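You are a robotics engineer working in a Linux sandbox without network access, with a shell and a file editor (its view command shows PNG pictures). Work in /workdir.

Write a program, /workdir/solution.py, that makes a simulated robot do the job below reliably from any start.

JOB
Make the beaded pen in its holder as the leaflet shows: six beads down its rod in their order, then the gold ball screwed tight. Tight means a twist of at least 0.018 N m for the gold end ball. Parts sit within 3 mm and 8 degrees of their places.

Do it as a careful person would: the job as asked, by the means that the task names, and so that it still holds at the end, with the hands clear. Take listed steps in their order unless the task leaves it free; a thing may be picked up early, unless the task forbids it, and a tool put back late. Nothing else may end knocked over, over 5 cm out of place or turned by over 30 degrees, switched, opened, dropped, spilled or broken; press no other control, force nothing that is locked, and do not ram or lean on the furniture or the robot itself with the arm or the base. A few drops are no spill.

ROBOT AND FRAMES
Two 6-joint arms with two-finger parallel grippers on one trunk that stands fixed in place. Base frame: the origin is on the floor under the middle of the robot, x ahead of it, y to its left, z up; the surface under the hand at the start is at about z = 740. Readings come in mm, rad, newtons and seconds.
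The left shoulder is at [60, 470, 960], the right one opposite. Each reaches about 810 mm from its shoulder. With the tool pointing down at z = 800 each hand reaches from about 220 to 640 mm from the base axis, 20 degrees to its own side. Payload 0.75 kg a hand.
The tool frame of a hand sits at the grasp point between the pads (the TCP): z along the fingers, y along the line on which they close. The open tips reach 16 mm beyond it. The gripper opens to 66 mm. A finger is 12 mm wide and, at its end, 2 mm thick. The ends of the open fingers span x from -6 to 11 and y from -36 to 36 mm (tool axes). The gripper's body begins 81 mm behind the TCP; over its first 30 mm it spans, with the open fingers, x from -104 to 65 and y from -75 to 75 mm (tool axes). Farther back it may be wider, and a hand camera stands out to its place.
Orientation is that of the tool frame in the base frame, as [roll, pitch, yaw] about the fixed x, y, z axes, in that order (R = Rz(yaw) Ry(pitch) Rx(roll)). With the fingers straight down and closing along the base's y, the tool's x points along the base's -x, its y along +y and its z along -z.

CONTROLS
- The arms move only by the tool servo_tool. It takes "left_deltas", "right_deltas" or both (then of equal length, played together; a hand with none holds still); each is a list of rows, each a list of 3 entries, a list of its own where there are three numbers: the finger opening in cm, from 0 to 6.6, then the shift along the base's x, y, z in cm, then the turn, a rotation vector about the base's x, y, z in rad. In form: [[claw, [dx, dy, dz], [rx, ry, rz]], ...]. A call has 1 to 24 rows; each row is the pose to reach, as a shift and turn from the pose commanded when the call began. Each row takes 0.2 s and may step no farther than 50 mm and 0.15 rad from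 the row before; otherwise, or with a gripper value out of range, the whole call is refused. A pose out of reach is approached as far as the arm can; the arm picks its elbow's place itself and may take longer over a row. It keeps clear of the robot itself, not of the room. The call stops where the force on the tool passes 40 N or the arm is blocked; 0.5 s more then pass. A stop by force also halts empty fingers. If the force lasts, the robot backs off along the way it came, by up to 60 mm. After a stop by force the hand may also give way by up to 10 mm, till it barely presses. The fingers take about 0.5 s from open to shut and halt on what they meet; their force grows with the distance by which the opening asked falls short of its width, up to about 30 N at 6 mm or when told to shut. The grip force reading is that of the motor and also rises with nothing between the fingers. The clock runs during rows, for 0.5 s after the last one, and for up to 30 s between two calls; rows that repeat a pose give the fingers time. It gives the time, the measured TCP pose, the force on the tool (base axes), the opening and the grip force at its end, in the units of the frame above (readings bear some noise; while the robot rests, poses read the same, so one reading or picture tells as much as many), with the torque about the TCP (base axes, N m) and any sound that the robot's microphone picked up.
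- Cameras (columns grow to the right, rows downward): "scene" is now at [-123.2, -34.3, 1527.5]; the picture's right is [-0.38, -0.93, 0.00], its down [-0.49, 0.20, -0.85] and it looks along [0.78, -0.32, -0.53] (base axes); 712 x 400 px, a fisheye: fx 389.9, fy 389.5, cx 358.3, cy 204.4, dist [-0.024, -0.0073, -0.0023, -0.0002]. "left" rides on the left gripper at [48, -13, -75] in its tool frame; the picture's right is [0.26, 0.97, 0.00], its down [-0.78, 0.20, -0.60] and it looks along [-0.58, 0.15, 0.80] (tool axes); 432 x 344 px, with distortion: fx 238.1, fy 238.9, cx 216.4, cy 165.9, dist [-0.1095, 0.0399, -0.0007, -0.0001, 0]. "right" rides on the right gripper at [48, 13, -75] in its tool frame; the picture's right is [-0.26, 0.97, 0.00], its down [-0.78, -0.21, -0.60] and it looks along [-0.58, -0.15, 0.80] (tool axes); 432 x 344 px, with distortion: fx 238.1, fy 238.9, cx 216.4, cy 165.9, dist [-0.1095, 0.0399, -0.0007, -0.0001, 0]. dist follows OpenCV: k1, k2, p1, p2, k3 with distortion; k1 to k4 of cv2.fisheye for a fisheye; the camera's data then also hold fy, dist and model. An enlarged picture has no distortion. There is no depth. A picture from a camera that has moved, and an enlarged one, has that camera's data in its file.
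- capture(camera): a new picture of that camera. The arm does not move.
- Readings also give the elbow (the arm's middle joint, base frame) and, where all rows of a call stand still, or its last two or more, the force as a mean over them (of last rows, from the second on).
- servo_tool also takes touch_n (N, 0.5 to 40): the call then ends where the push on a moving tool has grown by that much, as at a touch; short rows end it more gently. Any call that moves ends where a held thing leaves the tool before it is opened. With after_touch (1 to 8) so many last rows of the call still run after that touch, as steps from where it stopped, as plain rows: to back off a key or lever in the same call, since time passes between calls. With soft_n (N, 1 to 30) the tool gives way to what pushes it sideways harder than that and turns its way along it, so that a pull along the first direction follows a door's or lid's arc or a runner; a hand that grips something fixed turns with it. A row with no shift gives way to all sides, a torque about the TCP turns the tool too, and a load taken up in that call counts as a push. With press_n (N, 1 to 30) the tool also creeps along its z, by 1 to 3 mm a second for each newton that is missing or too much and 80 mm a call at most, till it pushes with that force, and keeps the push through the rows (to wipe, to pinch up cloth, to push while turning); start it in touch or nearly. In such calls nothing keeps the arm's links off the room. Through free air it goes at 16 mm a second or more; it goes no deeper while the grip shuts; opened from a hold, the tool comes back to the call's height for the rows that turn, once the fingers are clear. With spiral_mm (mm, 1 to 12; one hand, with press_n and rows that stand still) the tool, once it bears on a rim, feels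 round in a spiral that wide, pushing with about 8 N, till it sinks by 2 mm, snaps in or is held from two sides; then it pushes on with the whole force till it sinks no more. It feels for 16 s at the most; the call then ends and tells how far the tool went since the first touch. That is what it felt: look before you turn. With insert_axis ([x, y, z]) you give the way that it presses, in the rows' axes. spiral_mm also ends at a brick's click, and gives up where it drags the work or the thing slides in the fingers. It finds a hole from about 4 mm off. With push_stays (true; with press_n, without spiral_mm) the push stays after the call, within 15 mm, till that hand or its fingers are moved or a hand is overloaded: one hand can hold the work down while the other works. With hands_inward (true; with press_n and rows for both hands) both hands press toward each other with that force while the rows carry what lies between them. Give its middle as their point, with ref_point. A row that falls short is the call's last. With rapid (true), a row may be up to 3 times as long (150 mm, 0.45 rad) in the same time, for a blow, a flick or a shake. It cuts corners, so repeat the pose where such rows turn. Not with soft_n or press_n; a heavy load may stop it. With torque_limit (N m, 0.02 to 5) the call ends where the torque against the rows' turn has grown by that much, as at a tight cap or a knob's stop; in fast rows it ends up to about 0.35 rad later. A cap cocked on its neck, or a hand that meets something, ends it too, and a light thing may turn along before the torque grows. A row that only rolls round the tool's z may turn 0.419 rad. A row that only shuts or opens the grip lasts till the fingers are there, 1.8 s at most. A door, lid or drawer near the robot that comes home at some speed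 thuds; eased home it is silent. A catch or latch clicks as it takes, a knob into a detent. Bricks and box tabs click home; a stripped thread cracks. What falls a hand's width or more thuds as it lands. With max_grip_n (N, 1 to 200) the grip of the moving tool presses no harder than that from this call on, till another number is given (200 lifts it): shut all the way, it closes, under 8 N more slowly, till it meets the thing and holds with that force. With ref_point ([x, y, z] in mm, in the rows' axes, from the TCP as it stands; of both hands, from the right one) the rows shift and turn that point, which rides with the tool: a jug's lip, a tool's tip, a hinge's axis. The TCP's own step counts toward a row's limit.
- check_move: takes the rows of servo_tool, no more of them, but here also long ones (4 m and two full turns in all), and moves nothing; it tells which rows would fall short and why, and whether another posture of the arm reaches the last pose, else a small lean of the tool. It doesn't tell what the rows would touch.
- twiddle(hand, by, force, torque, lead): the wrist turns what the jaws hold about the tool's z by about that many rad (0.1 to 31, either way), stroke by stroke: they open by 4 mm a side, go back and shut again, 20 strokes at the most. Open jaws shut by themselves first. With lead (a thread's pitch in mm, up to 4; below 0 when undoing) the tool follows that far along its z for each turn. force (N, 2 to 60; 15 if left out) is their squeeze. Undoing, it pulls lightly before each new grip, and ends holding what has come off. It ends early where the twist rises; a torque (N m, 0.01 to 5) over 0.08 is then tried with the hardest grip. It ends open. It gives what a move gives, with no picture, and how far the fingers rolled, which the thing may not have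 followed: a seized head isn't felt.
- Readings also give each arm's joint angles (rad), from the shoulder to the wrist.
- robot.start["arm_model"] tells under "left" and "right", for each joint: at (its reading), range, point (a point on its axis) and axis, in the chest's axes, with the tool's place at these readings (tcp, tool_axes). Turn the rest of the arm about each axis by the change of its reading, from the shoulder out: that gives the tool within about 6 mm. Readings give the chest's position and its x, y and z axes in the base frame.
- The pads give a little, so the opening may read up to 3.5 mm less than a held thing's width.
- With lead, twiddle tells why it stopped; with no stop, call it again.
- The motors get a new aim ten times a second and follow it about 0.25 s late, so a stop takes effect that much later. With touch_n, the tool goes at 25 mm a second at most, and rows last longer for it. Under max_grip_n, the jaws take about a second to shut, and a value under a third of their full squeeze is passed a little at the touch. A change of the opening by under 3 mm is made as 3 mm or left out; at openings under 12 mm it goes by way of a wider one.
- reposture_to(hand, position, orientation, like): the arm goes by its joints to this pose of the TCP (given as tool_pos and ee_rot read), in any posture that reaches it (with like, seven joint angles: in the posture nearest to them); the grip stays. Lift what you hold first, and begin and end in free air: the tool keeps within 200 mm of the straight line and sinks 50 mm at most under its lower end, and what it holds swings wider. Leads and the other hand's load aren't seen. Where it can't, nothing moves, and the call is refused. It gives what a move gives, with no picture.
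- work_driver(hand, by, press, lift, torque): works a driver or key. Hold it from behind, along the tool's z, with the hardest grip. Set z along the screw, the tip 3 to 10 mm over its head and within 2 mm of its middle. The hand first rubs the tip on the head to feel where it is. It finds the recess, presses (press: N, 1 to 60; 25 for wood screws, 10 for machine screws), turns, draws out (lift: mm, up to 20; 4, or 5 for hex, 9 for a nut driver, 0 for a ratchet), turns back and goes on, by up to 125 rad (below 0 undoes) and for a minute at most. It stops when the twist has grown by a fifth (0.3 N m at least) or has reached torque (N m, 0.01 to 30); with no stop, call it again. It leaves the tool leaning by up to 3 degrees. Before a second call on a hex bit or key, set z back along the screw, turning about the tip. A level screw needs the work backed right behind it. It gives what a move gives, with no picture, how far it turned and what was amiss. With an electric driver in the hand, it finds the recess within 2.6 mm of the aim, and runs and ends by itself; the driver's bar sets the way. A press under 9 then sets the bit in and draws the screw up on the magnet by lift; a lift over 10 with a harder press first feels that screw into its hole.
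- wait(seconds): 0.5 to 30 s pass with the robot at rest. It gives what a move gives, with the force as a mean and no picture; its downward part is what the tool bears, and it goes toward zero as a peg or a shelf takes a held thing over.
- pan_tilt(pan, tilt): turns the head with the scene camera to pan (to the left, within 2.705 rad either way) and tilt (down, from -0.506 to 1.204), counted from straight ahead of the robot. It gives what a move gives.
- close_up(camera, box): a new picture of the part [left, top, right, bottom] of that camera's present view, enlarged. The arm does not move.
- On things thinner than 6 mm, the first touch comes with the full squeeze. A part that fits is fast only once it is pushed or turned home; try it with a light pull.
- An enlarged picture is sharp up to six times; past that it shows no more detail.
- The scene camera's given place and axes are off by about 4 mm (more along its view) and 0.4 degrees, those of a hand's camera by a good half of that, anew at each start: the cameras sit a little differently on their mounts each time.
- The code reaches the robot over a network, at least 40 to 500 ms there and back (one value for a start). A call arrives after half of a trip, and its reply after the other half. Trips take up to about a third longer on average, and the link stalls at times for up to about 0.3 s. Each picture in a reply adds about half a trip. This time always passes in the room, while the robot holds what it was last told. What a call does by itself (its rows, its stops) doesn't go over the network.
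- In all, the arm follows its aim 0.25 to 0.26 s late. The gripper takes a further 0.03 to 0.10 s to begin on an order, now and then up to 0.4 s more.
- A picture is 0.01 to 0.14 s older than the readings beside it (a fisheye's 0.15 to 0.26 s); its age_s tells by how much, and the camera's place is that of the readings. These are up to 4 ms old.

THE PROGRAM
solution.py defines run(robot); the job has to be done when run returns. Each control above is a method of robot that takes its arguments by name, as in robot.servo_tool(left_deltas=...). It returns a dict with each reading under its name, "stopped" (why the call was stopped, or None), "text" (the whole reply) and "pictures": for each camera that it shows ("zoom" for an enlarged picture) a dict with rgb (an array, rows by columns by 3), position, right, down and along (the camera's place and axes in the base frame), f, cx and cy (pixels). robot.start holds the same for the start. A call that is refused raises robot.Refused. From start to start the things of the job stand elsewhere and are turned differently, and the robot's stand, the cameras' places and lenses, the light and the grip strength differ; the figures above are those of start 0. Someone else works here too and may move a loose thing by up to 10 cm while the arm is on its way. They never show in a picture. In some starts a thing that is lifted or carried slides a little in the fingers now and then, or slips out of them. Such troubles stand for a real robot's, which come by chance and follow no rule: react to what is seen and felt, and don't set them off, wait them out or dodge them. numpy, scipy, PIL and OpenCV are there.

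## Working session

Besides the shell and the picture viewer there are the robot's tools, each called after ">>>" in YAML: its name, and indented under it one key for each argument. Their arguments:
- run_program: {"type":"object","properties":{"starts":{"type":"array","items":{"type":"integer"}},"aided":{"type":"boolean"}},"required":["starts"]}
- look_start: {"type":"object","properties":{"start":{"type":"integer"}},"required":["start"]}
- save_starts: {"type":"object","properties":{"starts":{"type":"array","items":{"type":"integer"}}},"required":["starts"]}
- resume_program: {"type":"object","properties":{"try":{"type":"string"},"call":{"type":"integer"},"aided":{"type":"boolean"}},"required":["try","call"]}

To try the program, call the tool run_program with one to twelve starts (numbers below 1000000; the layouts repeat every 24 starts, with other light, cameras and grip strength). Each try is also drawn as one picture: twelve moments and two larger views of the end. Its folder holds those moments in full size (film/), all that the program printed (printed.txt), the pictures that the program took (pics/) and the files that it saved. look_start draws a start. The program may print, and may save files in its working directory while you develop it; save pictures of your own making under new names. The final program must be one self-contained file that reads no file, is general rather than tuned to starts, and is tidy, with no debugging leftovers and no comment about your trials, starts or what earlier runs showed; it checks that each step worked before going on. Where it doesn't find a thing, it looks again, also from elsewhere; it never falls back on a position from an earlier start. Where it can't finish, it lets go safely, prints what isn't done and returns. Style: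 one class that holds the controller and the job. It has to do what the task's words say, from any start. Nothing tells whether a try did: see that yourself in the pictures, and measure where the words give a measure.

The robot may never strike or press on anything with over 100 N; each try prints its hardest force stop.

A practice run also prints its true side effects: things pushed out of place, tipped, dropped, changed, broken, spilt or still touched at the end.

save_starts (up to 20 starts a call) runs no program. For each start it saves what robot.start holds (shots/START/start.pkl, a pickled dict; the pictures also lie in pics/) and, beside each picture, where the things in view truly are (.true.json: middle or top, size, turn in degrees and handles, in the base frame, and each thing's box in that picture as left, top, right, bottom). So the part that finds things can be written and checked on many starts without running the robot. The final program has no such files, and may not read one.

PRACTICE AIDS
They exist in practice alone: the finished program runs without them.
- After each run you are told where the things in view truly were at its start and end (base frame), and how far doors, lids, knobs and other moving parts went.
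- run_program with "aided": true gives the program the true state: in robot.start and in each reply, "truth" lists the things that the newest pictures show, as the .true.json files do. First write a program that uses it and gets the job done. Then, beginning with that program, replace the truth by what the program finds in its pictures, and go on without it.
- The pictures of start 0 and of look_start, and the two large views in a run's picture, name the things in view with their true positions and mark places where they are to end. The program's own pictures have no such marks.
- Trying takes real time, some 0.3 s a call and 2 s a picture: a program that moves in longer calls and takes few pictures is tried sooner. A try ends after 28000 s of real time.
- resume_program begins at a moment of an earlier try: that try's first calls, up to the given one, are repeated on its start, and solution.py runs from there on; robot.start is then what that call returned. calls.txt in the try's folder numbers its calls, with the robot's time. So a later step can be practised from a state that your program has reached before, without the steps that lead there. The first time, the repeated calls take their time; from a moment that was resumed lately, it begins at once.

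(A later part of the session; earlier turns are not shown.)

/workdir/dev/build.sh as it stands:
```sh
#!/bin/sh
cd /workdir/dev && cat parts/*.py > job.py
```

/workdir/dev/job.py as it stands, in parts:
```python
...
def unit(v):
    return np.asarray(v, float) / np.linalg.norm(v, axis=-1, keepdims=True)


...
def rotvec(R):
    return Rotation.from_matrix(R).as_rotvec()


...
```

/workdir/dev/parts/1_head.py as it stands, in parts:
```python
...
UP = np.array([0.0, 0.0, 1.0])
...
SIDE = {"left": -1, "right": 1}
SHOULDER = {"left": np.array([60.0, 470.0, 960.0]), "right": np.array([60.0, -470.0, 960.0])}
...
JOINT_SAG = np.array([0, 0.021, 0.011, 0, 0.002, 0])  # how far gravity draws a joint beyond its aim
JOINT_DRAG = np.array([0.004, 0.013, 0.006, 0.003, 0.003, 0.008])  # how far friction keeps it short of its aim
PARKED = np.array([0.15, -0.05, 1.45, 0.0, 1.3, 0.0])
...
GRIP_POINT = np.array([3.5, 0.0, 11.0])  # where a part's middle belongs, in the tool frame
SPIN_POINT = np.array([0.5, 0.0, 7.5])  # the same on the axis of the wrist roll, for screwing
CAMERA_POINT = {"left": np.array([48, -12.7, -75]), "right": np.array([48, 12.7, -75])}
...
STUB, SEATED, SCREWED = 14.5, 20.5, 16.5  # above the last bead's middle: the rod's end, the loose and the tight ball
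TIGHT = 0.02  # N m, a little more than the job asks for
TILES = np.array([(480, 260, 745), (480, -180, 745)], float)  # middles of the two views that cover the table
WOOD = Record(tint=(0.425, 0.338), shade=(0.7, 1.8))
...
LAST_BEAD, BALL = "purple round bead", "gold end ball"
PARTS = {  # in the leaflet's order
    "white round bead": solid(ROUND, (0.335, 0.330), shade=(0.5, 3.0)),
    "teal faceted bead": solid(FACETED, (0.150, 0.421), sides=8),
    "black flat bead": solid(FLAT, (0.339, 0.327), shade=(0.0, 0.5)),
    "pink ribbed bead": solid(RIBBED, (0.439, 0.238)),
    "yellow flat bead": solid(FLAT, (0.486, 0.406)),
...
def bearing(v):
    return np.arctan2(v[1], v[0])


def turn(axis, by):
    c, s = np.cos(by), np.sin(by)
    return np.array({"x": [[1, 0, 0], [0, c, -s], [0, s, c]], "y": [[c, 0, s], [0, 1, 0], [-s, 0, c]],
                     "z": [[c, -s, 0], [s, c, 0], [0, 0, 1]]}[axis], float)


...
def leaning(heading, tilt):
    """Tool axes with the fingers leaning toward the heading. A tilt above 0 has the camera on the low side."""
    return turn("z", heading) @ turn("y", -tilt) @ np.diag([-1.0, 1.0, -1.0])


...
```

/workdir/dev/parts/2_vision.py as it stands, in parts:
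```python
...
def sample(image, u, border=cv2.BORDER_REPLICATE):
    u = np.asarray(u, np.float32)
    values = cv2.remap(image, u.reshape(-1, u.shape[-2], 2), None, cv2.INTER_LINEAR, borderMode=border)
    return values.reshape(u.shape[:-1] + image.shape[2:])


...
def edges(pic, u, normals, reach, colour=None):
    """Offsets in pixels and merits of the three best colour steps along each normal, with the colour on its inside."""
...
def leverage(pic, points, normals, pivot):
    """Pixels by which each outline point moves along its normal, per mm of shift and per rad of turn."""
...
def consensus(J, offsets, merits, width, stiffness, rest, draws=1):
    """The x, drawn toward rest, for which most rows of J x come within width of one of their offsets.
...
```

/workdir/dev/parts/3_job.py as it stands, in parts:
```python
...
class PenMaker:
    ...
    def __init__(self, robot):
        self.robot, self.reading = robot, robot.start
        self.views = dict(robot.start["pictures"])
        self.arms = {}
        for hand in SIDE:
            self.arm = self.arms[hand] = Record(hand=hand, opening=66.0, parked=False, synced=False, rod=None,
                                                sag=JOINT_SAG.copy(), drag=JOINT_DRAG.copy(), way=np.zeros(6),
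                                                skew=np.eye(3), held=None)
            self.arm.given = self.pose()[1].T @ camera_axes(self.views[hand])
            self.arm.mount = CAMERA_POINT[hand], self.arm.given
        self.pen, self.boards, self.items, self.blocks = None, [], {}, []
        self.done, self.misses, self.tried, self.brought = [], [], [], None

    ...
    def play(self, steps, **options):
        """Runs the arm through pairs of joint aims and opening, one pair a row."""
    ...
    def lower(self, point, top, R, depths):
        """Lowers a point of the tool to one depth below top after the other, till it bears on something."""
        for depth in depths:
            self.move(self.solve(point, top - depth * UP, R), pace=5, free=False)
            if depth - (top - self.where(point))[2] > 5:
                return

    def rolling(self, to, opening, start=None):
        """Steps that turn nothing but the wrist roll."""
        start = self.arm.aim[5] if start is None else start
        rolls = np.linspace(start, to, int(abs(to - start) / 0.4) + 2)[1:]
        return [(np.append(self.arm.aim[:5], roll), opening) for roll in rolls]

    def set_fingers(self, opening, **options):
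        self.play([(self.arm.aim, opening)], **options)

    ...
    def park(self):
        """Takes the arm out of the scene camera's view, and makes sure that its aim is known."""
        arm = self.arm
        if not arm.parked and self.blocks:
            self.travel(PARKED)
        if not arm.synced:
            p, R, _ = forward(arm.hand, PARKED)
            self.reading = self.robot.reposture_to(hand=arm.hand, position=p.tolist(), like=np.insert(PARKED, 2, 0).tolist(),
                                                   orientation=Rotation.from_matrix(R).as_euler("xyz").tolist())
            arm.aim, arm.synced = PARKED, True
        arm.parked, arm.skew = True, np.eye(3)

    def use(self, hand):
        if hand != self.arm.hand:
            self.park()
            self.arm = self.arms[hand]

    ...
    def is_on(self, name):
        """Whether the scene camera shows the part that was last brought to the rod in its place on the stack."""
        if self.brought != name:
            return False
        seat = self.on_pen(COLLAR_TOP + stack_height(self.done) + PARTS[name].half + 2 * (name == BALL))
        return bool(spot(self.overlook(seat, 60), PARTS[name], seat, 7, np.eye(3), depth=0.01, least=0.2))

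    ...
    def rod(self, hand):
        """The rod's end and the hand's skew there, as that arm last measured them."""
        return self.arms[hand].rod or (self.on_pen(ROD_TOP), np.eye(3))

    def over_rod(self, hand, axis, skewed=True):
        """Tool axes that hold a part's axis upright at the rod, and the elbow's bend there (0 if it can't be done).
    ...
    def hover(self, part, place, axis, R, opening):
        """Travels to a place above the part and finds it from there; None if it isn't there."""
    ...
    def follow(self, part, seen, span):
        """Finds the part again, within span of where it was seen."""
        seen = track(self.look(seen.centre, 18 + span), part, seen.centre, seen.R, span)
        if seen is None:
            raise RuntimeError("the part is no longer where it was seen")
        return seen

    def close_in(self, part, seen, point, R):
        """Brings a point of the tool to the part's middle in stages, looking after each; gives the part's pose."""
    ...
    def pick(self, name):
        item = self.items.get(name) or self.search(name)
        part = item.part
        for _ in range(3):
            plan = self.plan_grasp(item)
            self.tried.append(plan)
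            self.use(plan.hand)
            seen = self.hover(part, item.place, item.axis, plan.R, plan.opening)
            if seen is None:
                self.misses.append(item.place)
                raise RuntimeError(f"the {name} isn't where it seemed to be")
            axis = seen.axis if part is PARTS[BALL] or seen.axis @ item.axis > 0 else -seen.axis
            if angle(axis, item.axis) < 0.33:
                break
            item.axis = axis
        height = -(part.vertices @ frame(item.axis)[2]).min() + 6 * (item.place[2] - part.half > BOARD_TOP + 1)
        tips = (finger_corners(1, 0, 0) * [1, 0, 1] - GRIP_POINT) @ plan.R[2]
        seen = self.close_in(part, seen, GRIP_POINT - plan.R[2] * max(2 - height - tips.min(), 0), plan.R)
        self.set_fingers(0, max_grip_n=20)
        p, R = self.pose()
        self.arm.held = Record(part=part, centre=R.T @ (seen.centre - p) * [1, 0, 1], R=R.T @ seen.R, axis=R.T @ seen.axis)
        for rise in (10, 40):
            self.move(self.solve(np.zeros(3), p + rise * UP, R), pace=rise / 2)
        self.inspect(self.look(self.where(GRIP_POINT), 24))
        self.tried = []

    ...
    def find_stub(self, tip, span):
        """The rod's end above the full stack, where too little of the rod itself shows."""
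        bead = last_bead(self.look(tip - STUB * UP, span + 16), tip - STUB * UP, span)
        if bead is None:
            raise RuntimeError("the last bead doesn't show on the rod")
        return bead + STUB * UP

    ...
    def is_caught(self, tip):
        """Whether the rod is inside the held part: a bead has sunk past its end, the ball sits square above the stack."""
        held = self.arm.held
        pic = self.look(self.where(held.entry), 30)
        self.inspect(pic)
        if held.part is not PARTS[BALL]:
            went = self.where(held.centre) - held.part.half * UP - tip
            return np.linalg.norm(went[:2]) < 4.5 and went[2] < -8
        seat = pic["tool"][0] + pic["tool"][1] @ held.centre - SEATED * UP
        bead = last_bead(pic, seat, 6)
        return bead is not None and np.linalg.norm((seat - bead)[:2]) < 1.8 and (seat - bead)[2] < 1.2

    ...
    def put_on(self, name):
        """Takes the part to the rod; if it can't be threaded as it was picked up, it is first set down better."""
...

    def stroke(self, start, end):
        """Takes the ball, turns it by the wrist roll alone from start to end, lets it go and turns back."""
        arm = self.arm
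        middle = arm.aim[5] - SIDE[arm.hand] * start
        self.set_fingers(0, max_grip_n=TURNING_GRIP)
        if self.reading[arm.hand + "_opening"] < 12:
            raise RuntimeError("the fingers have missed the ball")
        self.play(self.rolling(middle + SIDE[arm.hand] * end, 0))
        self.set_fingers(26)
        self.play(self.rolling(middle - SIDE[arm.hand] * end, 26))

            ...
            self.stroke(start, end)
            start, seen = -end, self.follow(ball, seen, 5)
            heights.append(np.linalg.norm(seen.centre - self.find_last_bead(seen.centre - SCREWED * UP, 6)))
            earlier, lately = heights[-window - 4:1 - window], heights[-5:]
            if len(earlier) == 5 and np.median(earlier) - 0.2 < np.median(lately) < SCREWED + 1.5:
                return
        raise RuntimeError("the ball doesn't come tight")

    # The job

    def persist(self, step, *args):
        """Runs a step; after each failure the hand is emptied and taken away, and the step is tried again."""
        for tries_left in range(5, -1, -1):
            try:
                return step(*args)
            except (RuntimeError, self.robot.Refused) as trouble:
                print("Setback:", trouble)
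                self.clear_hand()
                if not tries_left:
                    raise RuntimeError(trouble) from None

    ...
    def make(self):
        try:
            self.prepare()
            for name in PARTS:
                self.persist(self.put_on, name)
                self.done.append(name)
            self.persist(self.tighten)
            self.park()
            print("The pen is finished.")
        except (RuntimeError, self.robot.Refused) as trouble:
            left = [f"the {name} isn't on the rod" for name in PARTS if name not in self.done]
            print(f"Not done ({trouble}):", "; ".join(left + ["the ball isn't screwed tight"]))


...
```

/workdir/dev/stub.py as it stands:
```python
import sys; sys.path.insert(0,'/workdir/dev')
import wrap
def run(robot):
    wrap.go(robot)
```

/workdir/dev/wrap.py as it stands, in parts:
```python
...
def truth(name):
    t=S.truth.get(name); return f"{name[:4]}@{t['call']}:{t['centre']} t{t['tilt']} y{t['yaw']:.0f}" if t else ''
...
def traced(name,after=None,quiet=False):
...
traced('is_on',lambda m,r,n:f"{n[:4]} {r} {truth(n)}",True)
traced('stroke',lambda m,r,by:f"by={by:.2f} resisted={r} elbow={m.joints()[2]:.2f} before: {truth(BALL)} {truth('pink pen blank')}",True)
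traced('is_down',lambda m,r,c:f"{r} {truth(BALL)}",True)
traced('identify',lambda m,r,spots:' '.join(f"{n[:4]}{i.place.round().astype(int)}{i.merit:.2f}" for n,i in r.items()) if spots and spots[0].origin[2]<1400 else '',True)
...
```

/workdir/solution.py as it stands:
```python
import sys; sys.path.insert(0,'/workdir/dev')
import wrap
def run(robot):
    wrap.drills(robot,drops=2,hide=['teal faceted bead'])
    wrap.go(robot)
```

```bash
cd /workdir && python3 - <<'E'
p='dev/parts/3_job.py'; s=open(p).read()
a=s.index('    def stroke(self, start'); b=s.index('    # The job\n')
s=s[:a]+'''    def stroke(self, by, back):
        """Takes the ball, turns it with the wrist roll alone, lets it go and rolls back."""
        arm = self.arm
        self.set_fingers(0, max_grip_n=TURNING_GRIP)
        if self.reading[arm.hand + "_opening"] < 12:
            raise RuntimeError("the fingers have missed the ball")
        self.play(self.rolling(arm.aim[5] + SIDE[arm.hand] * by, 0))
        self.set_fingers(26)
        self.play(self.rolling(arm.aim[5] - SIDE[arm.hand] * back, 26))

    def is_tight(self, stroke):
        """Whether the ball is down on the last bead, and some 8 rad of strokes haven't got it any lower."""
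        recent = 5 + round(8 / stroke)
        earlier, lately = np.median(self.heights[-recent:][:5]), np.median(self.heights[-5:])
        return len(self.heights) >= recent and earlier - 0.2 < lately < SCREWED + 1.5

    def tighten(self):
        """Turns the ball stroke by stroke, till the fingers only slip round it.

        The hand stands as upright as its reach allows; the more it leans, the shorter its strokes must be.
        """
        ball, plans = PARTS[BALL], list(product(np.arange(0.21, 0.8, 0.02), SIDE))
        tilt, hand = max(plans, key=lambda plan: min(self.over_rod(plan[1], -turn("y", plan[0])[:, 2])[1], 0.78))
        self.use(hand)
        tip, self.arm.skew = self.rod(hand)
        R = leaning(bearing(tip - SHOULDER[hand]), tilt)
        seen = self.hover(ball, tip + 4 * UP, UP, R, 26)
        if seen is None:
            raise RuntimeError("the ball isn't on the rod")
        start, half = 0, min(0.25 / np.sin(tilt), 0.65)
        for _ in range(round(45 / half)):
            seen = self.close_in(ball, seen, SPIN_POINT, R @ turn("z", start))
            self.stroke(half - start, 2 * half)
            start, seen = -half, self.follow(ball, seen, 5)
            bead = self.find_stub(seen.centre - 3 * UP, 6) - STUB * UP
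            self.heights.append(np.linalg.norm(seen.centre - bead))
            if self.is_tight(2 * half):
                return
        raise RuntimeError("the ball doesn't come tight")

    def fit(self, name):
        self.put_on(name)
        if name == BALL:
            self.tighten()

'''+s[b:]
s=s.replace('''                self.persist(self.put_on, name)
                self.done.append(name)
            self.persist(self.tighten)
''','''                self.persist(self.fit, name)
                self.done.append(name)
''')
s=s.replace('''            left = [f"the {name} isn't on the rod" for name in PARTS if name not in self.done]
            print(f"Not done ({trouble}):", "; ".join(left + ["the ball isn't screwed tight"]))
''','''            print(f"Not done ({trouble}). Still to be fitted:", ", ".join(list(PARTS)[len(self.done):]))
''')
s=s.replace("for tries_left in range(5, -1, -1):","for tries_left in range(7, -1, -1):")
s=s.replace("self.done, self.misses, self.tried, self.brought = [], [], [], None","self.done, self.misses, self.tried, self.heights, self.brought = [], [], [], [], None")
s=s.replace("            arm.aim, arm.synced = PARKED, True\n","            arm.aim, arm.sag, arm.drag, arm.synced = PARKED, JOINT_SAG, JOINT_DRAG, True\n")
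s=s.replace("sag=JOINT_SAG.copy(), drag=JOINT_DRAG.copy(), way=np.zeros(6),\n                                                skew=np.eye(3), held=None)","sag=JOINT_SAG, drag=JOINT_DRAG, way=np.zeros(6), skew=np.eye(3),\n                                                held=None)")
open(p,'w').write(s)
p='dev/parts/1_head.py'; s=open(p).read()
s=s.replace("SPIN_POINT = np.array([0.5, 0.0, 7.5])  # the same on the axis of the wrist roll, for screwing","SPIN_POINT = np.array([1.0, 0.0, 11.0])  # the same for screwing: near the roll's axis, the tips clear of the beads")
s=s.replace("TIGHT = 0.02  # N m, a little more than the job asks for\n","TURNING_GRIP = 10  # N; fingers that slip round the ball with this grip twist it by some 0.05 N m\n")
open(p,'w').write(s)
p='dev/wrap.py'; s=open(p).read()
s=s.replace('''traced('stroke',lambda m,r,by:f"by={by:.2f} resisted={r} elbow''','''traced('stroke',lambda m,r,by,back:f"by={by:.2f} elbow''')
s=s.replace('''traced('is_down',lambda m,r,c:f"{r} {truth(BALL)}",True)''','''traced('is_tight',lambda m,r,c:f"{r} h={m.heights[-1]:.2f} {truth(BALL)}",True)''')
open(p,'w').write(s)
E
sh dev/build.sh; cp dev/stub.py solution.py; grep -n "\.sag\b.*[+-]=\|\.drag\b.*[+-]=" dev/job.py; python3 -c "
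import sys; sys.path.insert(0,'dev'); import wrap"; awk 'length>120{print FILENAME": "FNR": "length}' dev/job.py; cat dev/parts/2_vision.py
```

```text
dev/job.py: 263: 123
dev/job.py: 427: 123
dev/job.py: 450: 124
dev/job.py: 543: 129
dev/job.py: 579: 121
dev/job.py: 583: 121
dev/job.py: 777: 125
dev/job.py: 1005: 123
dev/job.py: 1105: 122


# ---------------------------------------------------------------- pictures

def camera_axes(pic):
    return np.transpose([pic[key] for key in CAMERA_AXES])


def mounted(pic, mount, p, R):
    """The picture with the pose of a camera that has this mount on a tool at p and R."""
    return dict(pic, position=p + R @ mount[0], **dict(zip(CAMERA_AXES, (R @ mount[1]).T)))


def project(pic, points):
    d = np.asarray(points, float) - pic["position"]
    x = np.stack([d @ pic["right"], d @ pic["down"]], -1) / np.maximum(d @ pic["along"], 1.0)[..., None]
    r = np.linalg.norm(x, axis=-1, keepdims=True) + 1e-12
    if pic.get("model") == "fisheye":
        t = np.arctan(r)
        x = x * t / r * (1 + sum(k * t ** (2 * i + 2) for i, k in enumerate(pic["dist"])))
    elif "dist" in pic:
        x = x * (1 + pic["dist"][0] * r**2 + pic["dist"][1] * r**4)
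    return x * [pic["f"], pic.get("fy", pic["f"])] + [pic["cx"], pic["cy"]]


def ray(pic, u):
    u = np.asarray(u, float)
    return unit(pic["along"] * pic["f"] + (u[..., :1] - pic["cx"]) * pic["right"] + (u[..., 1:] - pic["cy"]) * pic["down"])


def at_height(origin, direction, z):
    return origin + direction * (z - origin[2]) / direction[..., 2:]


def sample(image, u, border=cv2.BORDER_REPLICATE):
    u = np.asarray(u, np.float32)
    values = cv2.remap(image, u.reshape(-1, u.shape[-2], 2), None, cv2.INTER_LINEAR, borderMode=border)
    return values.reshape(u.shape[:-1] + image.shape[2:])


def develop(pic, covers=()):
    """Adds "tone", the colours relative to the grey table, and "clear", which is 0 on the covering bodies."""
    rgb = cv2.GaussianBlur(pic["rgb"].astype(np.float32), (0, 0), 0.7) + 2
    clear = np.ones(rgb.shape[:2], np.float32)
    for corners in covers:
        cv2.fillConvexPoly(clear, cv2.convexHull(np.round(project(pic, corners)).astype(np.int32)), 0)
    some = rgb[::4, ::4][clear[::4, ::4] > 0]
    grey = some[(np.ptp(some, axis=1) < 0.13 * some.sum(1)) & (some.sum(1) > 210)]
    white = np.median(grey, 0) if len(grey) > 100 else np.float32([140, 133, 118])
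    return dict(pic, tone=rgb / white, clear=cv2.erode(clear, np.ones((7, 7))))


def facing(pic, centre, scale, span, up=None):
    """The picture as a camera aimed straight at the centre would show it, with scale pixels to the mm."""
    along = unit(centre - pic["position"])
    down = unit(across(pic["down"] if up is None else -up, along))
    half = int(scale * span)
    view = dict(position=pic["position"], right=np.cross(down, along), down=down, along=along, cx=half, cy=half,
                f=scale * np.linalg.norm(centre - pic["position"]))
    u = project(pic, pic["position"] + 100 * ray(view, pixels(view)))
    smooth = cv2.GaussianBlur(pic["tone"], (0, 0), max(0.5 * pic["f"] / view["f"], 0.3))
    return dict(view, tone=sample(smooth, u), clear=sample(pic["clear"], u, cv2.BORDER_CONSTANT))


def likeness(tone, colour):
    """From 0 to 1, how well each pixel has the colour; paler or deeper tints of it count too."""
    shade = tone.mean(-1)
    off = tone[..., :2] / (3 * shade[..., None]) - colour.tint
    hue = np.array(colour.tint) - 1 / 3
    if np.linalg.norm(hue) > 0.05:
        deeper = off @ unit(hue)
        off = off - (deeper * np.where(deeper > 0, 0.75, 0.45))[..., None] * unit(hue)
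    lit = np.clip((shade - colour.shade[0]) / 0.1 + 1, 0, 1) * np.clip((colour.shade[1] - shade) / 0.1, 0, 1)
    return (np.exp(-0.5 * (off**2).sum(-1) / 0.025**2) * lit).astype(np.float32)


def grain(view, faint):
    """Edge directions as the cosine and sine of their doubled angle, faded where an edge is faint."""
    root = np.sqrt(view["tone"])
    root -= 0.9 * cv2.GaussianBlur(root, (0, 0), 3)
    gx, gy = cv2.Sobel(root, cv2.CV_32F, 1, 0) / 8, cv2.Sobel(root, cv2.CV_32F, 0, 1) / 8
    xx, yy, xy = (gx * gx).sum(2), (gy * gy).sum(2), (gx * gy).sum(2)
    weight = view["clear"] / (xx + yy + faint**2)
    return (xx - yy) * weight, 2 * xy * weight


def stencil(points, values):
    """A filter kernel that holds the values at the points."""
    k = int(np.abs(points).max()) + 4
    kernel = np.zeros((2 * k + 1, 2 * k + 1, values.shape[1]), np.float32)
    x, y = np.round(points + k).astype(int).T
    np.add.at(kernel, (y, x), values)
    return cv2.GaussianBlur(kernel, (0, 0), 0.9)


def match(field, points, normals, weights):
    """For each place in the picture, how well its edges run along an outline laid there."""
    nx, ny = normals.T
    kernel = stencil(points, (weights * np.array([nx * nx - ny * ny, 2 * nx * ny])).T)
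    return sum(cv2.filter2D(field[i], -1, kernel[..., i]) for i in (0, 1))


def pixels(view):
    return np.dstack(np.meshgrid(*[np.arange(2 * view["cx"] + 1)] * 2))


def within(view, radius):
    return np.linalg.norm(pixels(view) - view["cx"], axis=2) <= radius


def outline(pic, corners, count):
    """Evenly spaced points on the silhouette of a convex body, and their outward normals in the picture."""
    u = project(pic, corners)
    hull = cv2.convexHull(u.astype(np.float32), returnPoints=False)[:, 0]
    hull = np.append(hull, hull[0])
    step = np.diff(u[hull], axis=0) + 1e-9
    run = np.concatenate([[0], np.cumsum(np.linalg.norm(step, axis=1))])
    marks = (np.arange(count) + 0.5) / count * run[-1]
    k = np.searchsorted(run, marks) - 1
    t = ((marks - run[k]) / np.diff(run)[k])[:, None]
    return corners[hull[k]] * (1 - t) + corners[hull[k + 1]] * t, unit(step[k])[:, ::-1] * [1, -1]


def edges(pic, u, normals, reach, colour=None):
    """Offsets in pixels and merits of the three best colour steps along each normal, with the colour on its inside."""
    s = np.arange(-reach - 14, reach + 14, 0.5)
    beside = np.linspace(-2.4, 2.4, 5)[:, None, None] * (normals[:, ::-1] * [1, -1])[:, None, None]
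    tone = sample(pic["tone"], u[:, None, None] + s[:, None] * normals[:, None, None] + beside).mean(1)
    fine, coarse = (gaussian_filter1d(2 * np.sqrt(tone), width, axis=1, order=1) for width in (1.6, 6))
    step = np.maximum(((fine - 0.8 * coarse) * fine).sum(2), 0) / (np.linalg.norm(fine, axis=2) + 1e-9)
    peak = (step >= np.roll(step, 1, 1)) & (step > np.roll(step, -1, 1)) & (np.abs(s) <= reach)
    merit = peak * step**2 / (step**2 + 0.009**2)
    if colour:
        like = likeness(tone, colour)
        merit *= 0.82 + 0.18 * (np.roll(like, 16, 1) - np.roll(like, -6, 1))
    i, k = np.arange(len(u))[:, None], np.clip(np.argsort(-merit, 1)[:, :3], 1, len(s) - 2)
    a, b, c = step[i, k - 1], step[i, k], step[i, k + 1]
    return s[k] + 0.25 * (a - c) / np.minimum(a - 2 * b + c, -1e-9) * peak[i, k], merit[i, k]


def visible(pic, u):
    return sample(pic["clear"], u, cv2.BORDER_CONSTANT) > 0.99


def leverage(pic, points, normals, pivot):
    """Pixels by which each outline point moves along its normal, per mm of shift and per rad of turn."""
    d = points - pic["position"]
    depth = (d @ pic["along"])[:, None]
    n = normals[:, :1] * pic["right"] + normals[:, 1:] * pic["down"]
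    per_mm = (n - (n * d).sum(1, keepdims=True) / depth * pic["along"]) * pic["f"] / depth
    return np.c_[per_mm, np.cross(points - pivot, per_mm)]


def consensus(J, offsets, merits, width, stiffness, rest, draws=1):
    """The x, drawn toward rest, for which most rows of J x come within width of one of their offsets.

    It is sought from x = 0 and from random draws of the offsets. Also gives the merit that each row attains.
    """
    weights = merits * (np.random.default_rng(0).random((draws, *merits.shape)) < 0.15)
    weights[0] = merits * np.exp(-0.5 * (offsets / (3 * width)) ** 2)
    for ease in (2.5, 1.6, 1.2, 1, 1):
        A = (J.T * weights.sum(2)[:, None]) @ J + np.diag(stiffness)
        x = np.linalg.solve(A, ((weights * offsets).sum(2) @ J + stiffness * rest)[..., None])[..., 0]
        weights = merits * np.exp(-0.5 * ((offsets - (x @ J.T)[..., None]) / (ease * width)) ** 2)
    best = (weights.max(2).sum(1) - 0.5 * (x - rest) ** 2 @ stiffness / width**2).argmax()
    return x[best], weights[best].max(1)


def mouth(part, centre, axis, radius=MOUTH_RADIUS):
    """Points on the rim of the hole at the end to which the axis points."""
    t = np.arange(24)[:, None] * np.pi / 12
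    a = unit(np.cross(axis, [0.3, 0.9, 0.1]))[..., None, :]
    axis = axis[..., None, :]
    return centre + axis * part.half + radius * (a * np.cos(t) + np.cross(axis, a) * np.sin(t))


def spot(pic, part, centre, span, R=None, depth=0.2, least=0.1):
    """The likeliest places of a part within span of the line of sight to centre, the best first.

    Its distance may differ by the share depth. Without its axes R the part is sought as a ball.
    """
    scale = 2.5
    view = facing(pic, centre, scale, span + 16)
    field, like = grain(view, 0.008), likeness(view["tone"], part) * view["clear"]
    points, normals = CIRCLE * part.size * scale, CIRCLE
    if R is not None:
        points, normals = outline(view, centre + part.vertices @ R.T, 90)
        points = project(view, points) - view["cx"]
    area, found = within(view, span * scale), []
    for zoom in np.exp(np.linspace(-depth, depth, 2 * int(np.ceil(depth / 0.05)) + 1)):
        k = int(np.abs(points).max() * zoom)
        inside = cv2.fillConvexPoly(np.zeros((2 * k + 1,) * 2, np.float32), np.int32(np.round(0.8 * zoom * points + k)), 1)
        merit = match(field, points * zoom, normals, 1 / 90) * cv2.filter2D(like, -1, inside / inside.sum()) * area
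        _, top, _, u = cv2.minMaxLoc(merit)
        found.append((top, view["position"] + ray(view, u) * view["f"] / scale / zoom))
    return [place for top, place in sorted(found, key=lambda f: -f[0]) if top > least]


def fit(pic, part, centre, R, freedom=0.3):
    """Moves the part's model until its silhouette and the rim of its hole lie on the picture's edges.

    score and hole tell which share of the two lies on an edge; freedom is how far R may be wrong.
    """
    scale = pic["f"] / ((centre - pic["position"]) @ pic["along"])
    first = centre, R
    for reach, draws in ((1.6, 60), (1.0, 60), (0.4, 1)):
        points, normals = outline(pic, centre + part.vertices @ R.T, 72)
        steps = edges(pic, project(pic, points), normals, max(reach * scale, 2), part)
        toward = R[:, 2] @ unit(pic["position"] - centre)
        if toward < -0.3 or toward > 0.3 and part is not PARTS[BALL]:
            rim, rim_normals = outline(pic, mouth(part, centre, R[:, 2] * np.sign(toward)), 24)
            steps = np.concatenate([steps, edges(pic, project(pic, rim), rim_normals, max(reach * scale / 2, 2))], 1)
            points, normals = np.r_[points, rim], np.r_[normals, rim_normals]
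        x, good = consensus(leverage(pic, points, normals, centre), *steps, 0.2 + 0.05 * (1 + reach) * scale,
                            0.5 / np.repeat([15, freedom], 3) ** 2, np.r_[first[0] - centre, rotvec(first[1] @ R.T)], draws)
        centre, R = centre + x[:3], Rotation.from_rotvec(x[3:]).as_matrix() @ R
    seen = visible(pic, project(pic, points[:72]))
    seen = seen / max(seen.sum(), 30)
    colour = likeness(sample(pic["tone"], project(pic, centre + 0.7 * (points[:72] - centre))), part) @ seen
    score = (0.7 * good[:72] @ seen + 0.3 * good[:72].mean()) * min(colour / 0.4, 1)
    return Record(centre=centre, R=R, axis=R[:, 2], score=score, hole=good[72:].sum() / 24)


def hole_direction(pic, part, centre):
    """The direction from the part's middle in which the rim of a hole shows best."""
    k = np.arange(5000) + 0.5
    z = 1 - k / 2500
    axes = np.c_[np.sqrt(1 - z * z) * np.cos(k * 2.39996), np.sqrt(1 - z * z) * np.sin(k * 2.39996), z]
    axes = axes[axes @ unit(pic["position"] - centre) > 0.3]
    light = np.log(pic["tone"].mean(2))
    rings = [project(pic, mouth(part, centre, axes, MOUTH_RADIUS + more)) for more in (-0.4, 0.4, 1.0)]
    inner, outer, beyond = (sample(light, ring) for ring in rings)
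    contrast = np.sqrt(np.abs(inner - outer) + 0.01) - np.sqrt(np.abs(beyond - outer) + 0.01)
    return axes[(contrast * visible(pic, rings[2])).mean(1).argmax()]


def track(pic, part, centre, R, span, freedom=0.3):
    """The pose of a part that should lie within span of centre, turned about as R; None if it doesn't show."""
    starts = spot(pic, part, centre, span, R, depth=span / np.linalg.norm(centre - pic["position"]))
    fits = [fit(pic, part, start, R, freedom=freedom) for start in (centre, *starts[:2])]
    best = max(fits, key=lambda f: f.score + f.hole)
    return best if best.score > 0.35 and np.linalg.norm(best.centre - centre) < span + 3 else None


def recognise(pic, part, centre, span, axis=UP):
    """The pose of a part within span of centre, whichever way it is turned; None if it doesn't show."""
    starts = spot(pic, part, centre, span, frame(axis))[:3] + spot(pic, part, centre, span)[:2]
    if not starts:
        return None
    spins = [turn("z", a) for a in ((0, 0.26, 0.52) if part.sides == 8 else (0,))]

    def best_fit(middles, axes):
        return max((fit(pic, part, m, frame(a) @ spin) for m, a, spin in product(middles, axes, spins)), key=merit)

    def merit(f):
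        return f.score + max(f.hole - 0.3, 0) + 0.1 * (f.axis @ axis > 0.96)

    best = best_fit(starts, [axis])
    if best.score < 0.55 or best.hole < 0.5:
        lying = [np.array([np.cos(a), np.sin(a), 0]) for a in np.arange(6) * np.pi / 6]
        middle = best.centre if best.score > 0.4 else starts[0]
        best = max(best, best_fit([middle], [-hole_direction(pic, part, middle), *lying]), key=merit)
    return best if best.score > 0.35 else None


def last_bead(pic, centre, span):
    """The middle of the bead that tops the full stack, or None if it doesn't show within span of centre."""
    seen = track(pic, PARTS[LAST_BEAD], centre, np.eye(3), span, freedom=0.05)
    return seen.centre if seen else None


def rod_merit(view, r, length, slant):
    """For each place, how much it looks like the round, glinting top of a grey bar that hangs from it at this slant."""
    field, light = grain(view, 0.014), cv2.GaussianBlur(np.log(view["tone"].min(2)), (0, 0), 0.15 * r)
    ring = np.zeros((2 * int(r) + 1,) * 2, np.uint8)
    glint = light - cv2.dilate(light, cv2.circle(ring, (int(r),) * 2, int(0.75 * r), 1))
    glint = np.clip(cv2.dilate(glint * view["clear"], np.ones((7, 7))) / 0.15, 0, 1)
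    cap = np.array([(np.cos(a), -np.sin(a)) for a in np.linspace(0.3, np.pi - 0.3, 15)])
    top = match(field, cap * r, cap, 0.7 / 15) + 0.8 * glint
    shaft, beyond = np.arange(0, length), np.arange(-4.5 * r, -1.3 * r)
    weights = np.r_[np.full(len(shaft), 1 / len(shaft)), np.full(len(beyond), -0.5 / len(beyond))]
    grey, merits = likeness(view["tone"], STEEL), []
    for down, right in ((np.array([np.sin(a), np.cos(a)]), np.array([np.cos(a), -np.sin(a)])) for a in slant):
        line, normals = np.r_[shaft, beyond][:, None] * down, np.tile(right, (len(weights), 1))
        sides = [match(field, line + s * r * right, normals, weights) for s in (-1, 1)]
        body = cv2.filter2D(grey, -1, stencil(line[:len(shaft)], weights[:len(shaft), None]))
        merits.append(np.minimum(*sides) + 0.3 * sum(sides) + 0.5 * body + top)
    return np.max(merits, 0), slant[np.argmax(merits, 0)]


def sight_rod(pic, tip, axis, bare, span):
    """The rod's bare end within span of tip, or None if it doesn't show.

    Gives the line of sight to the middle of its round top and the normal of the plane through camera and rod.
    """
    scale, r = 5.0, 5.0 * ROD_RADIUS
    length = scale * min(bare - 2.5, 40) * np.sin(angle(axis, unit(tip - pic["position"])))
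    view = facing(pic, tip - ROD_RADIUS * axis, scale, span + 15, axis)
    merits, slants = rod_merit(view, r, min(length, 70), np.linspace(-0.2, 0.2, 9))
    _, merit, _, (column, row) = cv2.minMaxLoc(merits * within(view, span * scale))
    top, slant = view["position"] + ray(view, (column, row)) * view["f"] / scale, slants[row, column]
    view = facing(pic, top, scale, length / scale + 4, -view["down"])
    u = np.array([view["cx"], view["cy"]], float)
    for reach, run in ((0.7, min(length, 90)), (0.6, length), (0.4, length)):
        down, right = np.array([np.sin(slant), np.cos(slant)]), np.array([np.cos(slant), -np.sin(slant)])
        t = np.arange(0, run, 2.0)
        middle, normals = u + t[:, None] * down, np.tile(right, (len(t), 1))
        (a, b), merits = np.stack([edges(view, middle + s * r * right, s * normals, reach * scale) for s in (-1, 1)], 1)[..., :1]
        merits = np.sqrt(merits.prod(0)) * visible(view, middle)[:, None] / (1 + ((a + b) / 2.5) ** 4)
        x, _ = consensus(np.c_[np.ones(len(t)), t], (b - a) / 2, merits, 0.18 * reach * scale, np.array([0.01, 100]), 0)
        u, slant = u + x[0] * right, slant + x[1]
    sight = ray(view, u)
    normal = unit(np.cross(sight, ray(view, u + 50 * np.array([np.sin(slant), np.cos(slant)]))))
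    sighting = Record(origin=pic["position"], sight=sight, normal=normal, length=length / scale, merit=merit)
    return sighting if merit > 1.7 else None


def locate_rod(sightings, tip, axis, doubt):
    """The tip and direction of the rod that fit the sightings, given a guess that is doubt mm unsure."""
    rows, wanted = list(np.eye(3) / doubt), list((tip - ROD_RADIUS * axis) / doubt)
    spread = (np.eye(3) - np.outer(axis, axis)) / 0.06**2
    for s in sightings:
        for direction, error in ((s.normal, 0.2), (np.cross(s.normal, s.sight), 0.6)):
            rows.append(direction / error)
            wanted.append(direction @ s.origin / error)
        spread += np.outer(s.normal, s.normal) * (s.length / 0.2) ** 2
    middle = np.linalg.lstsq(np.array(rows), np.array(wanted), rcond=None)[0]
    found = np.linalg.eigh(spread)[1][:, 0]
    found *= np.sign(found @ axis)
    return middle + ROD_RADIUS * found, found, np.abs(np.array(rows) @ middle - wanted)[3:].max()


def finger_correction(pics, openings):
    """Shift and turn that lay the finger models on their silhouettes, and the share of points that then fit."""
    shift, R = np.zeros(3), np.eye(3)
    for reach in (6, 4, 2.5, 1.5, 1, 0.6, 0.6):
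        J, off, weights = [], [], []
        for (pic, opening), side in product(zip(pics, openings), (-1, 1)):
            corners = (finger_corners(side, opening, 40) - GRIP_POINT) @ R.T + GRIP_POINT + shift
            points, normals = outline(pic, corners, 150)
            near = points[:, 2] - shift[2] > -10
            points, normals, scale = points[near], normals[near], pic["f"] / 100
            u, s = project(pic, points), np.arange(-reach * scale, reach * scale, 0.25)
            rise = gaussian_filter1d(sample(pic["tone"].mean(2), u[:, None] + s[:, None] * normals[:, None]), 4, order=1)
            J.append(leverage(pic, points, normals, GRIP_POINT + shift) / scale)
            off.append(s[rise.argmax(1)] / scale)
            weights.append((rise.max(1) > 0.007) * visible(pic, u))
        x, good = consensus(np.concatenate(J), np.concatenate(off)[:, None], np.concatenate(weights)[:, None], reach / 4,
                            np.repeat([0.002, 150 * reach**4], 3), np.r_[-shift, -rotvec(R)])
        shift, R = shift + x[:3], Rotation.from_rotvec(x[3:]).as_matrix() @ R
    return shift, R, good.mean()


def from_above(pics, z, colour):
    """A map of a colour over the table at height z, and the place of each of its 2 mm cells."""
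    x, y = np.meshgrid(np.arange(250, 780, 2.0), np.arange(-480, 560, 2.0))
    places = np.dstack([x, y, np.full_like(x, z)])
    like, count = np.zeros(x.shape, np.float32), np.full(x.shape, 1e-3, np.float32)
    for pic in pics:
        u = project(pic, places)
        clear = sample(pic["clear"], u, cv2.BORDER_CONSTANT)
        like += clear * sample(likeness(pic["tone"], colour), u)
        count += clear
    return np.minimum(like / count / 0.6, 1), places


def rectangles(pics, z, colour, size, count):
    """Middle and yaw of up to count rectangles of that colour and size that lie at height z."""
    like, places = from_above(pics, z, colour)
    k = int(np.hypot(*size) / 4) + 8
    x, y = np.meshgrid(*[np.arange(-k, k + 1) * 2.0] * 2)
    yaws, merits = np.radians(np.arange(-90, 90, 2)), []
    for yaw in yaws:
        out = np.maximum(np.abs(x * np.cos(yaw) + y * np.sin(yaw)) - size[0] / 2,
                         np.abs(y * np.cos(yaw) - x * np.sin(yaw)) - size[1] / 2)
        inside, border = (out < 0) * (1 + 3 * (out > -8)), (out > 0) & (out < 8)
        merits.append(cv2.filter2D(like, -1, np.float32(inside / inside.sum() - border / border.sum())))
    merit, best = np.max(merits, 0), np.argmax(merits, 0)
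    found = []
    for _ in range(count):
        _, top, _, (column, row) = cv2.minMaxLoc(merit)
        if top > 0.55:
            found.append(Record(middle=places[row, column], yaw=yaws[best[row, column]], merit=top))
        merit[np.linalg.norm(places - places[row, column], axis=2) < min(size)] = 0
    return found


def scatter(pic, centre, span):
    """Places round the centre where a bead or the ball may lie, each as a line of sight with its merit."""
    scale = 1.3
    view = facing(pic, centre, scale, span)
    field, sights = grain(view, 0.008), ray(view, pixels(view))
    radii = 7 * 1.06 ** np.arange(20)
    rings = np.array([match(field, CIRCLE * r, CIRCLE, 1 / 90) for r in radii])
    rings = np.maximum(rings, np.maximum(np.roll(rings, 1, 0), np.roll(rings, -1, 0)))
    places = at_height(view["position"], sights, BOARD_TOP)
    on_table = (places[..., 0] > 250) & (places[..., 0] < 730) & (sights[..., 2] < 0)
    pixels_per_mm = view["f"] / np.linalg.norm(places - view["position"], axis=2)
    found = []
    for name, part in {**PARTS, **SPARES}.items():
        index = np.clip(np.round(np.log(part.size * pixels_per_mm / 7) / np.log(1.06)), 1, 18).astype(int)
        like = cv2.blur(likeness(view["tone"], part) * view["clear"], (int(1.3 * scale * part.size),) * 2)
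        merit = np.take_along_axis(rings, index[None], 0)[0] * like * on_table
        peaks = np.argwhere((merit > 0.25) & (merit == cv2.dilate(merit, np.ones((21, 21)))))
        found += [Record(merit=merit[i, j], name=name, origin=view["position"], sight=sights[i, j]) for i, j in peaks]
    return found
```

```bash
cd /workdir && python3 - <<'E'
def sub(p,pairs):
    s=open(p).read()
    for a,b in pairs:
        assert s.count(a)>=1,(p,a)
        s=s.replace(a,b)
    open(p,'w').write(s)
sub('dev/parts/2_vision.py',[
('''    return unit(pic["along"] * pic["f"] + (u[..., :1] - pic["cx"]) * pic["right"] + (u[..., 1:] - pic["cy"]) * pic["down"])
''','''    x, y = u[..., :1] - pic["cx"], u[..., 1:] - pic["cy"]
    return unit(pic["f"] * pic["along"] + x * pic["right"] + y * pic["down"])
'''),
('''        k = int(np.abs(points).max() * zoom)
        inside = cv2.fillConvexPoly(np.zeros((2 * k + 1,) * 2, np.float32), np.int32(np.round(0.8 * zoom * points + k)), 1)
''','''        k = int(np.abs(points).max() * zoom)
        inside = np.zeros((2 * k + 1,) * 2, np.float32)
        cv2.fillConvexPoly(inside, np.int32(np.round(0.8 * zoom * points + k)), 1)
'''),
('''        x, good = consensus(leverage(pic, points, normals, centre), *steps, 0.2 + 0.05 * (1 + reach) * scale,
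                            0.5 / np.repeat([15, freedom], 3) ** 2, np.r_[first[0] - centre, rotvec(first[1] @ R.T)], draws)
''','''        stiffness, rest = 0.5 / np.repeat([15, freedom], 3) ** 2, np.r_[first[0] - centre, rotvec(first[1] @ R.T)]
        x, good = consensus(leverage(pic, points, normals, centre), *steps, 0.2 + 0.05 * (1 + reach) * scale,
                            stiffness, rest, draws)
'''),
('''        (a, b), merits = np.stack([edges(view, middle + s * r * right, s * normals, reach * scale) for s in (-1, 1)], 1)[..., :1]
''','''        sides = [edges(view, middle + s * r * right, s * normals, reach * scale) for s in (-1, 1)]
        (a, b), merits = np.stack(sides, 1)[..., :1]
'''),
('''            rise = gaussian_filter1d(sample(pic["tone"].mean(2), u[:, None] + s[:, None] * normals[:, None]), 4, order=1)
''','''            light = sample(pic["tone"].mean(2), u[:, None] + s[:, None] * normals[:, None])
            rise = gaussian_filter1d(light, 4, order=1)
'''),
('''        x, good = consensus(np.concatenate(J), np.concatenate(off)[:, None], np.concatenate(weights)[:, None], reach / 4,
                            np.repeat([0.002, 150 * reach**4], 3), np.r_[-shift, -rotvec(R)])
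''','''        x, good = consensus(np.concatenate(J), np.concatenate(off)[:, None], np.concatenate(weights)[:, None],
                            reach / 4, np.repeat([0.002, 150 * reach**4], 3), np.r_[-shift, -rotvec(R)])
'''),
('def spot(pic','def candidates(pic'),('= spot(pic','= candidates(pic'),('+ spot(pic','+ candidates(pic'),
])
sub('dev/parts/3_job.py',[
('bool(spot(self.overlook','bool(candidates(self.overlook'),
('''            self.reading = self.robot.reposture_to(hand=arm.hand, position=p.tolist(), like=np.insert(PARKED, 2, 0).tolist(),
                                                   orientation=Rotation.from_matrix(R).as_euler("xyz").tolist())
''','''            self.reading = self.robot.reposture_to(hand=arm.hand, position=p.tolist(),
                                                   orientation=Rotation.from_matrix(R).as_euler("xyz").tolist(),
                                                   like=np.insert(PARKED, 2, 0).tolist())
'''),
('''        self.arm.held = Record(part=part, centre=R.T @ (seen.centre - p) * [1, 0, 1], R=R.T @ seen.R, axis=R.T @ seen.axis)
''','''        centre = R.T @ (seen.centre - p) * [1, 0, 1]
        self.arm.held = Record(part=part, centre=centre, R=R.T @ seen.R, axis=R.T @ seen.axis)
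'''),
('''"""Whether the rod is inside the held part: a bead has sunk past its end, the ball sits square above the stack."""''','''"""Whether the rod is inside the held part: a bead has sunk past its end, the ball sits square on the stack."""'''),
])
E
sh dev/build.sh; awk 'length>120{print FILENAME": "FNR": "length}' dev/job.py; grep -n "\bspot(" dev/*.py | cut -c1-100; python3 -c "
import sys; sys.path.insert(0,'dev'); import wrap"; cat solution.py
```

```text
dev/job_old.py:404:def spot(pic, part, centre, span, R=None, depth=0.2):
dev/job_old.py:471:    starts = spot(pic, part, centre, span, R, depth=span / np.linalg.norm(centre 
dev/job_old.py:479:    starts = spot(pic, part, centre, span, frame(axis))[:3] + spot(pic, part, cen
dev/job_old.py:880:        return bool(spot(self.overlook(seat, 60), PARTS[name], seat, 7, np.eye(3)
dev/newfit.py:63:    starts = spot(pic, part, centre, span, R, depth=span / np.linalg.norm(centre - 
dev/vis0.py:55:def spot(pic,part,centre,span):
import sys; sys.path.insert(0,'/workdir/dev')
import wrap
def run(robot):
    wrap.go(robot)
```

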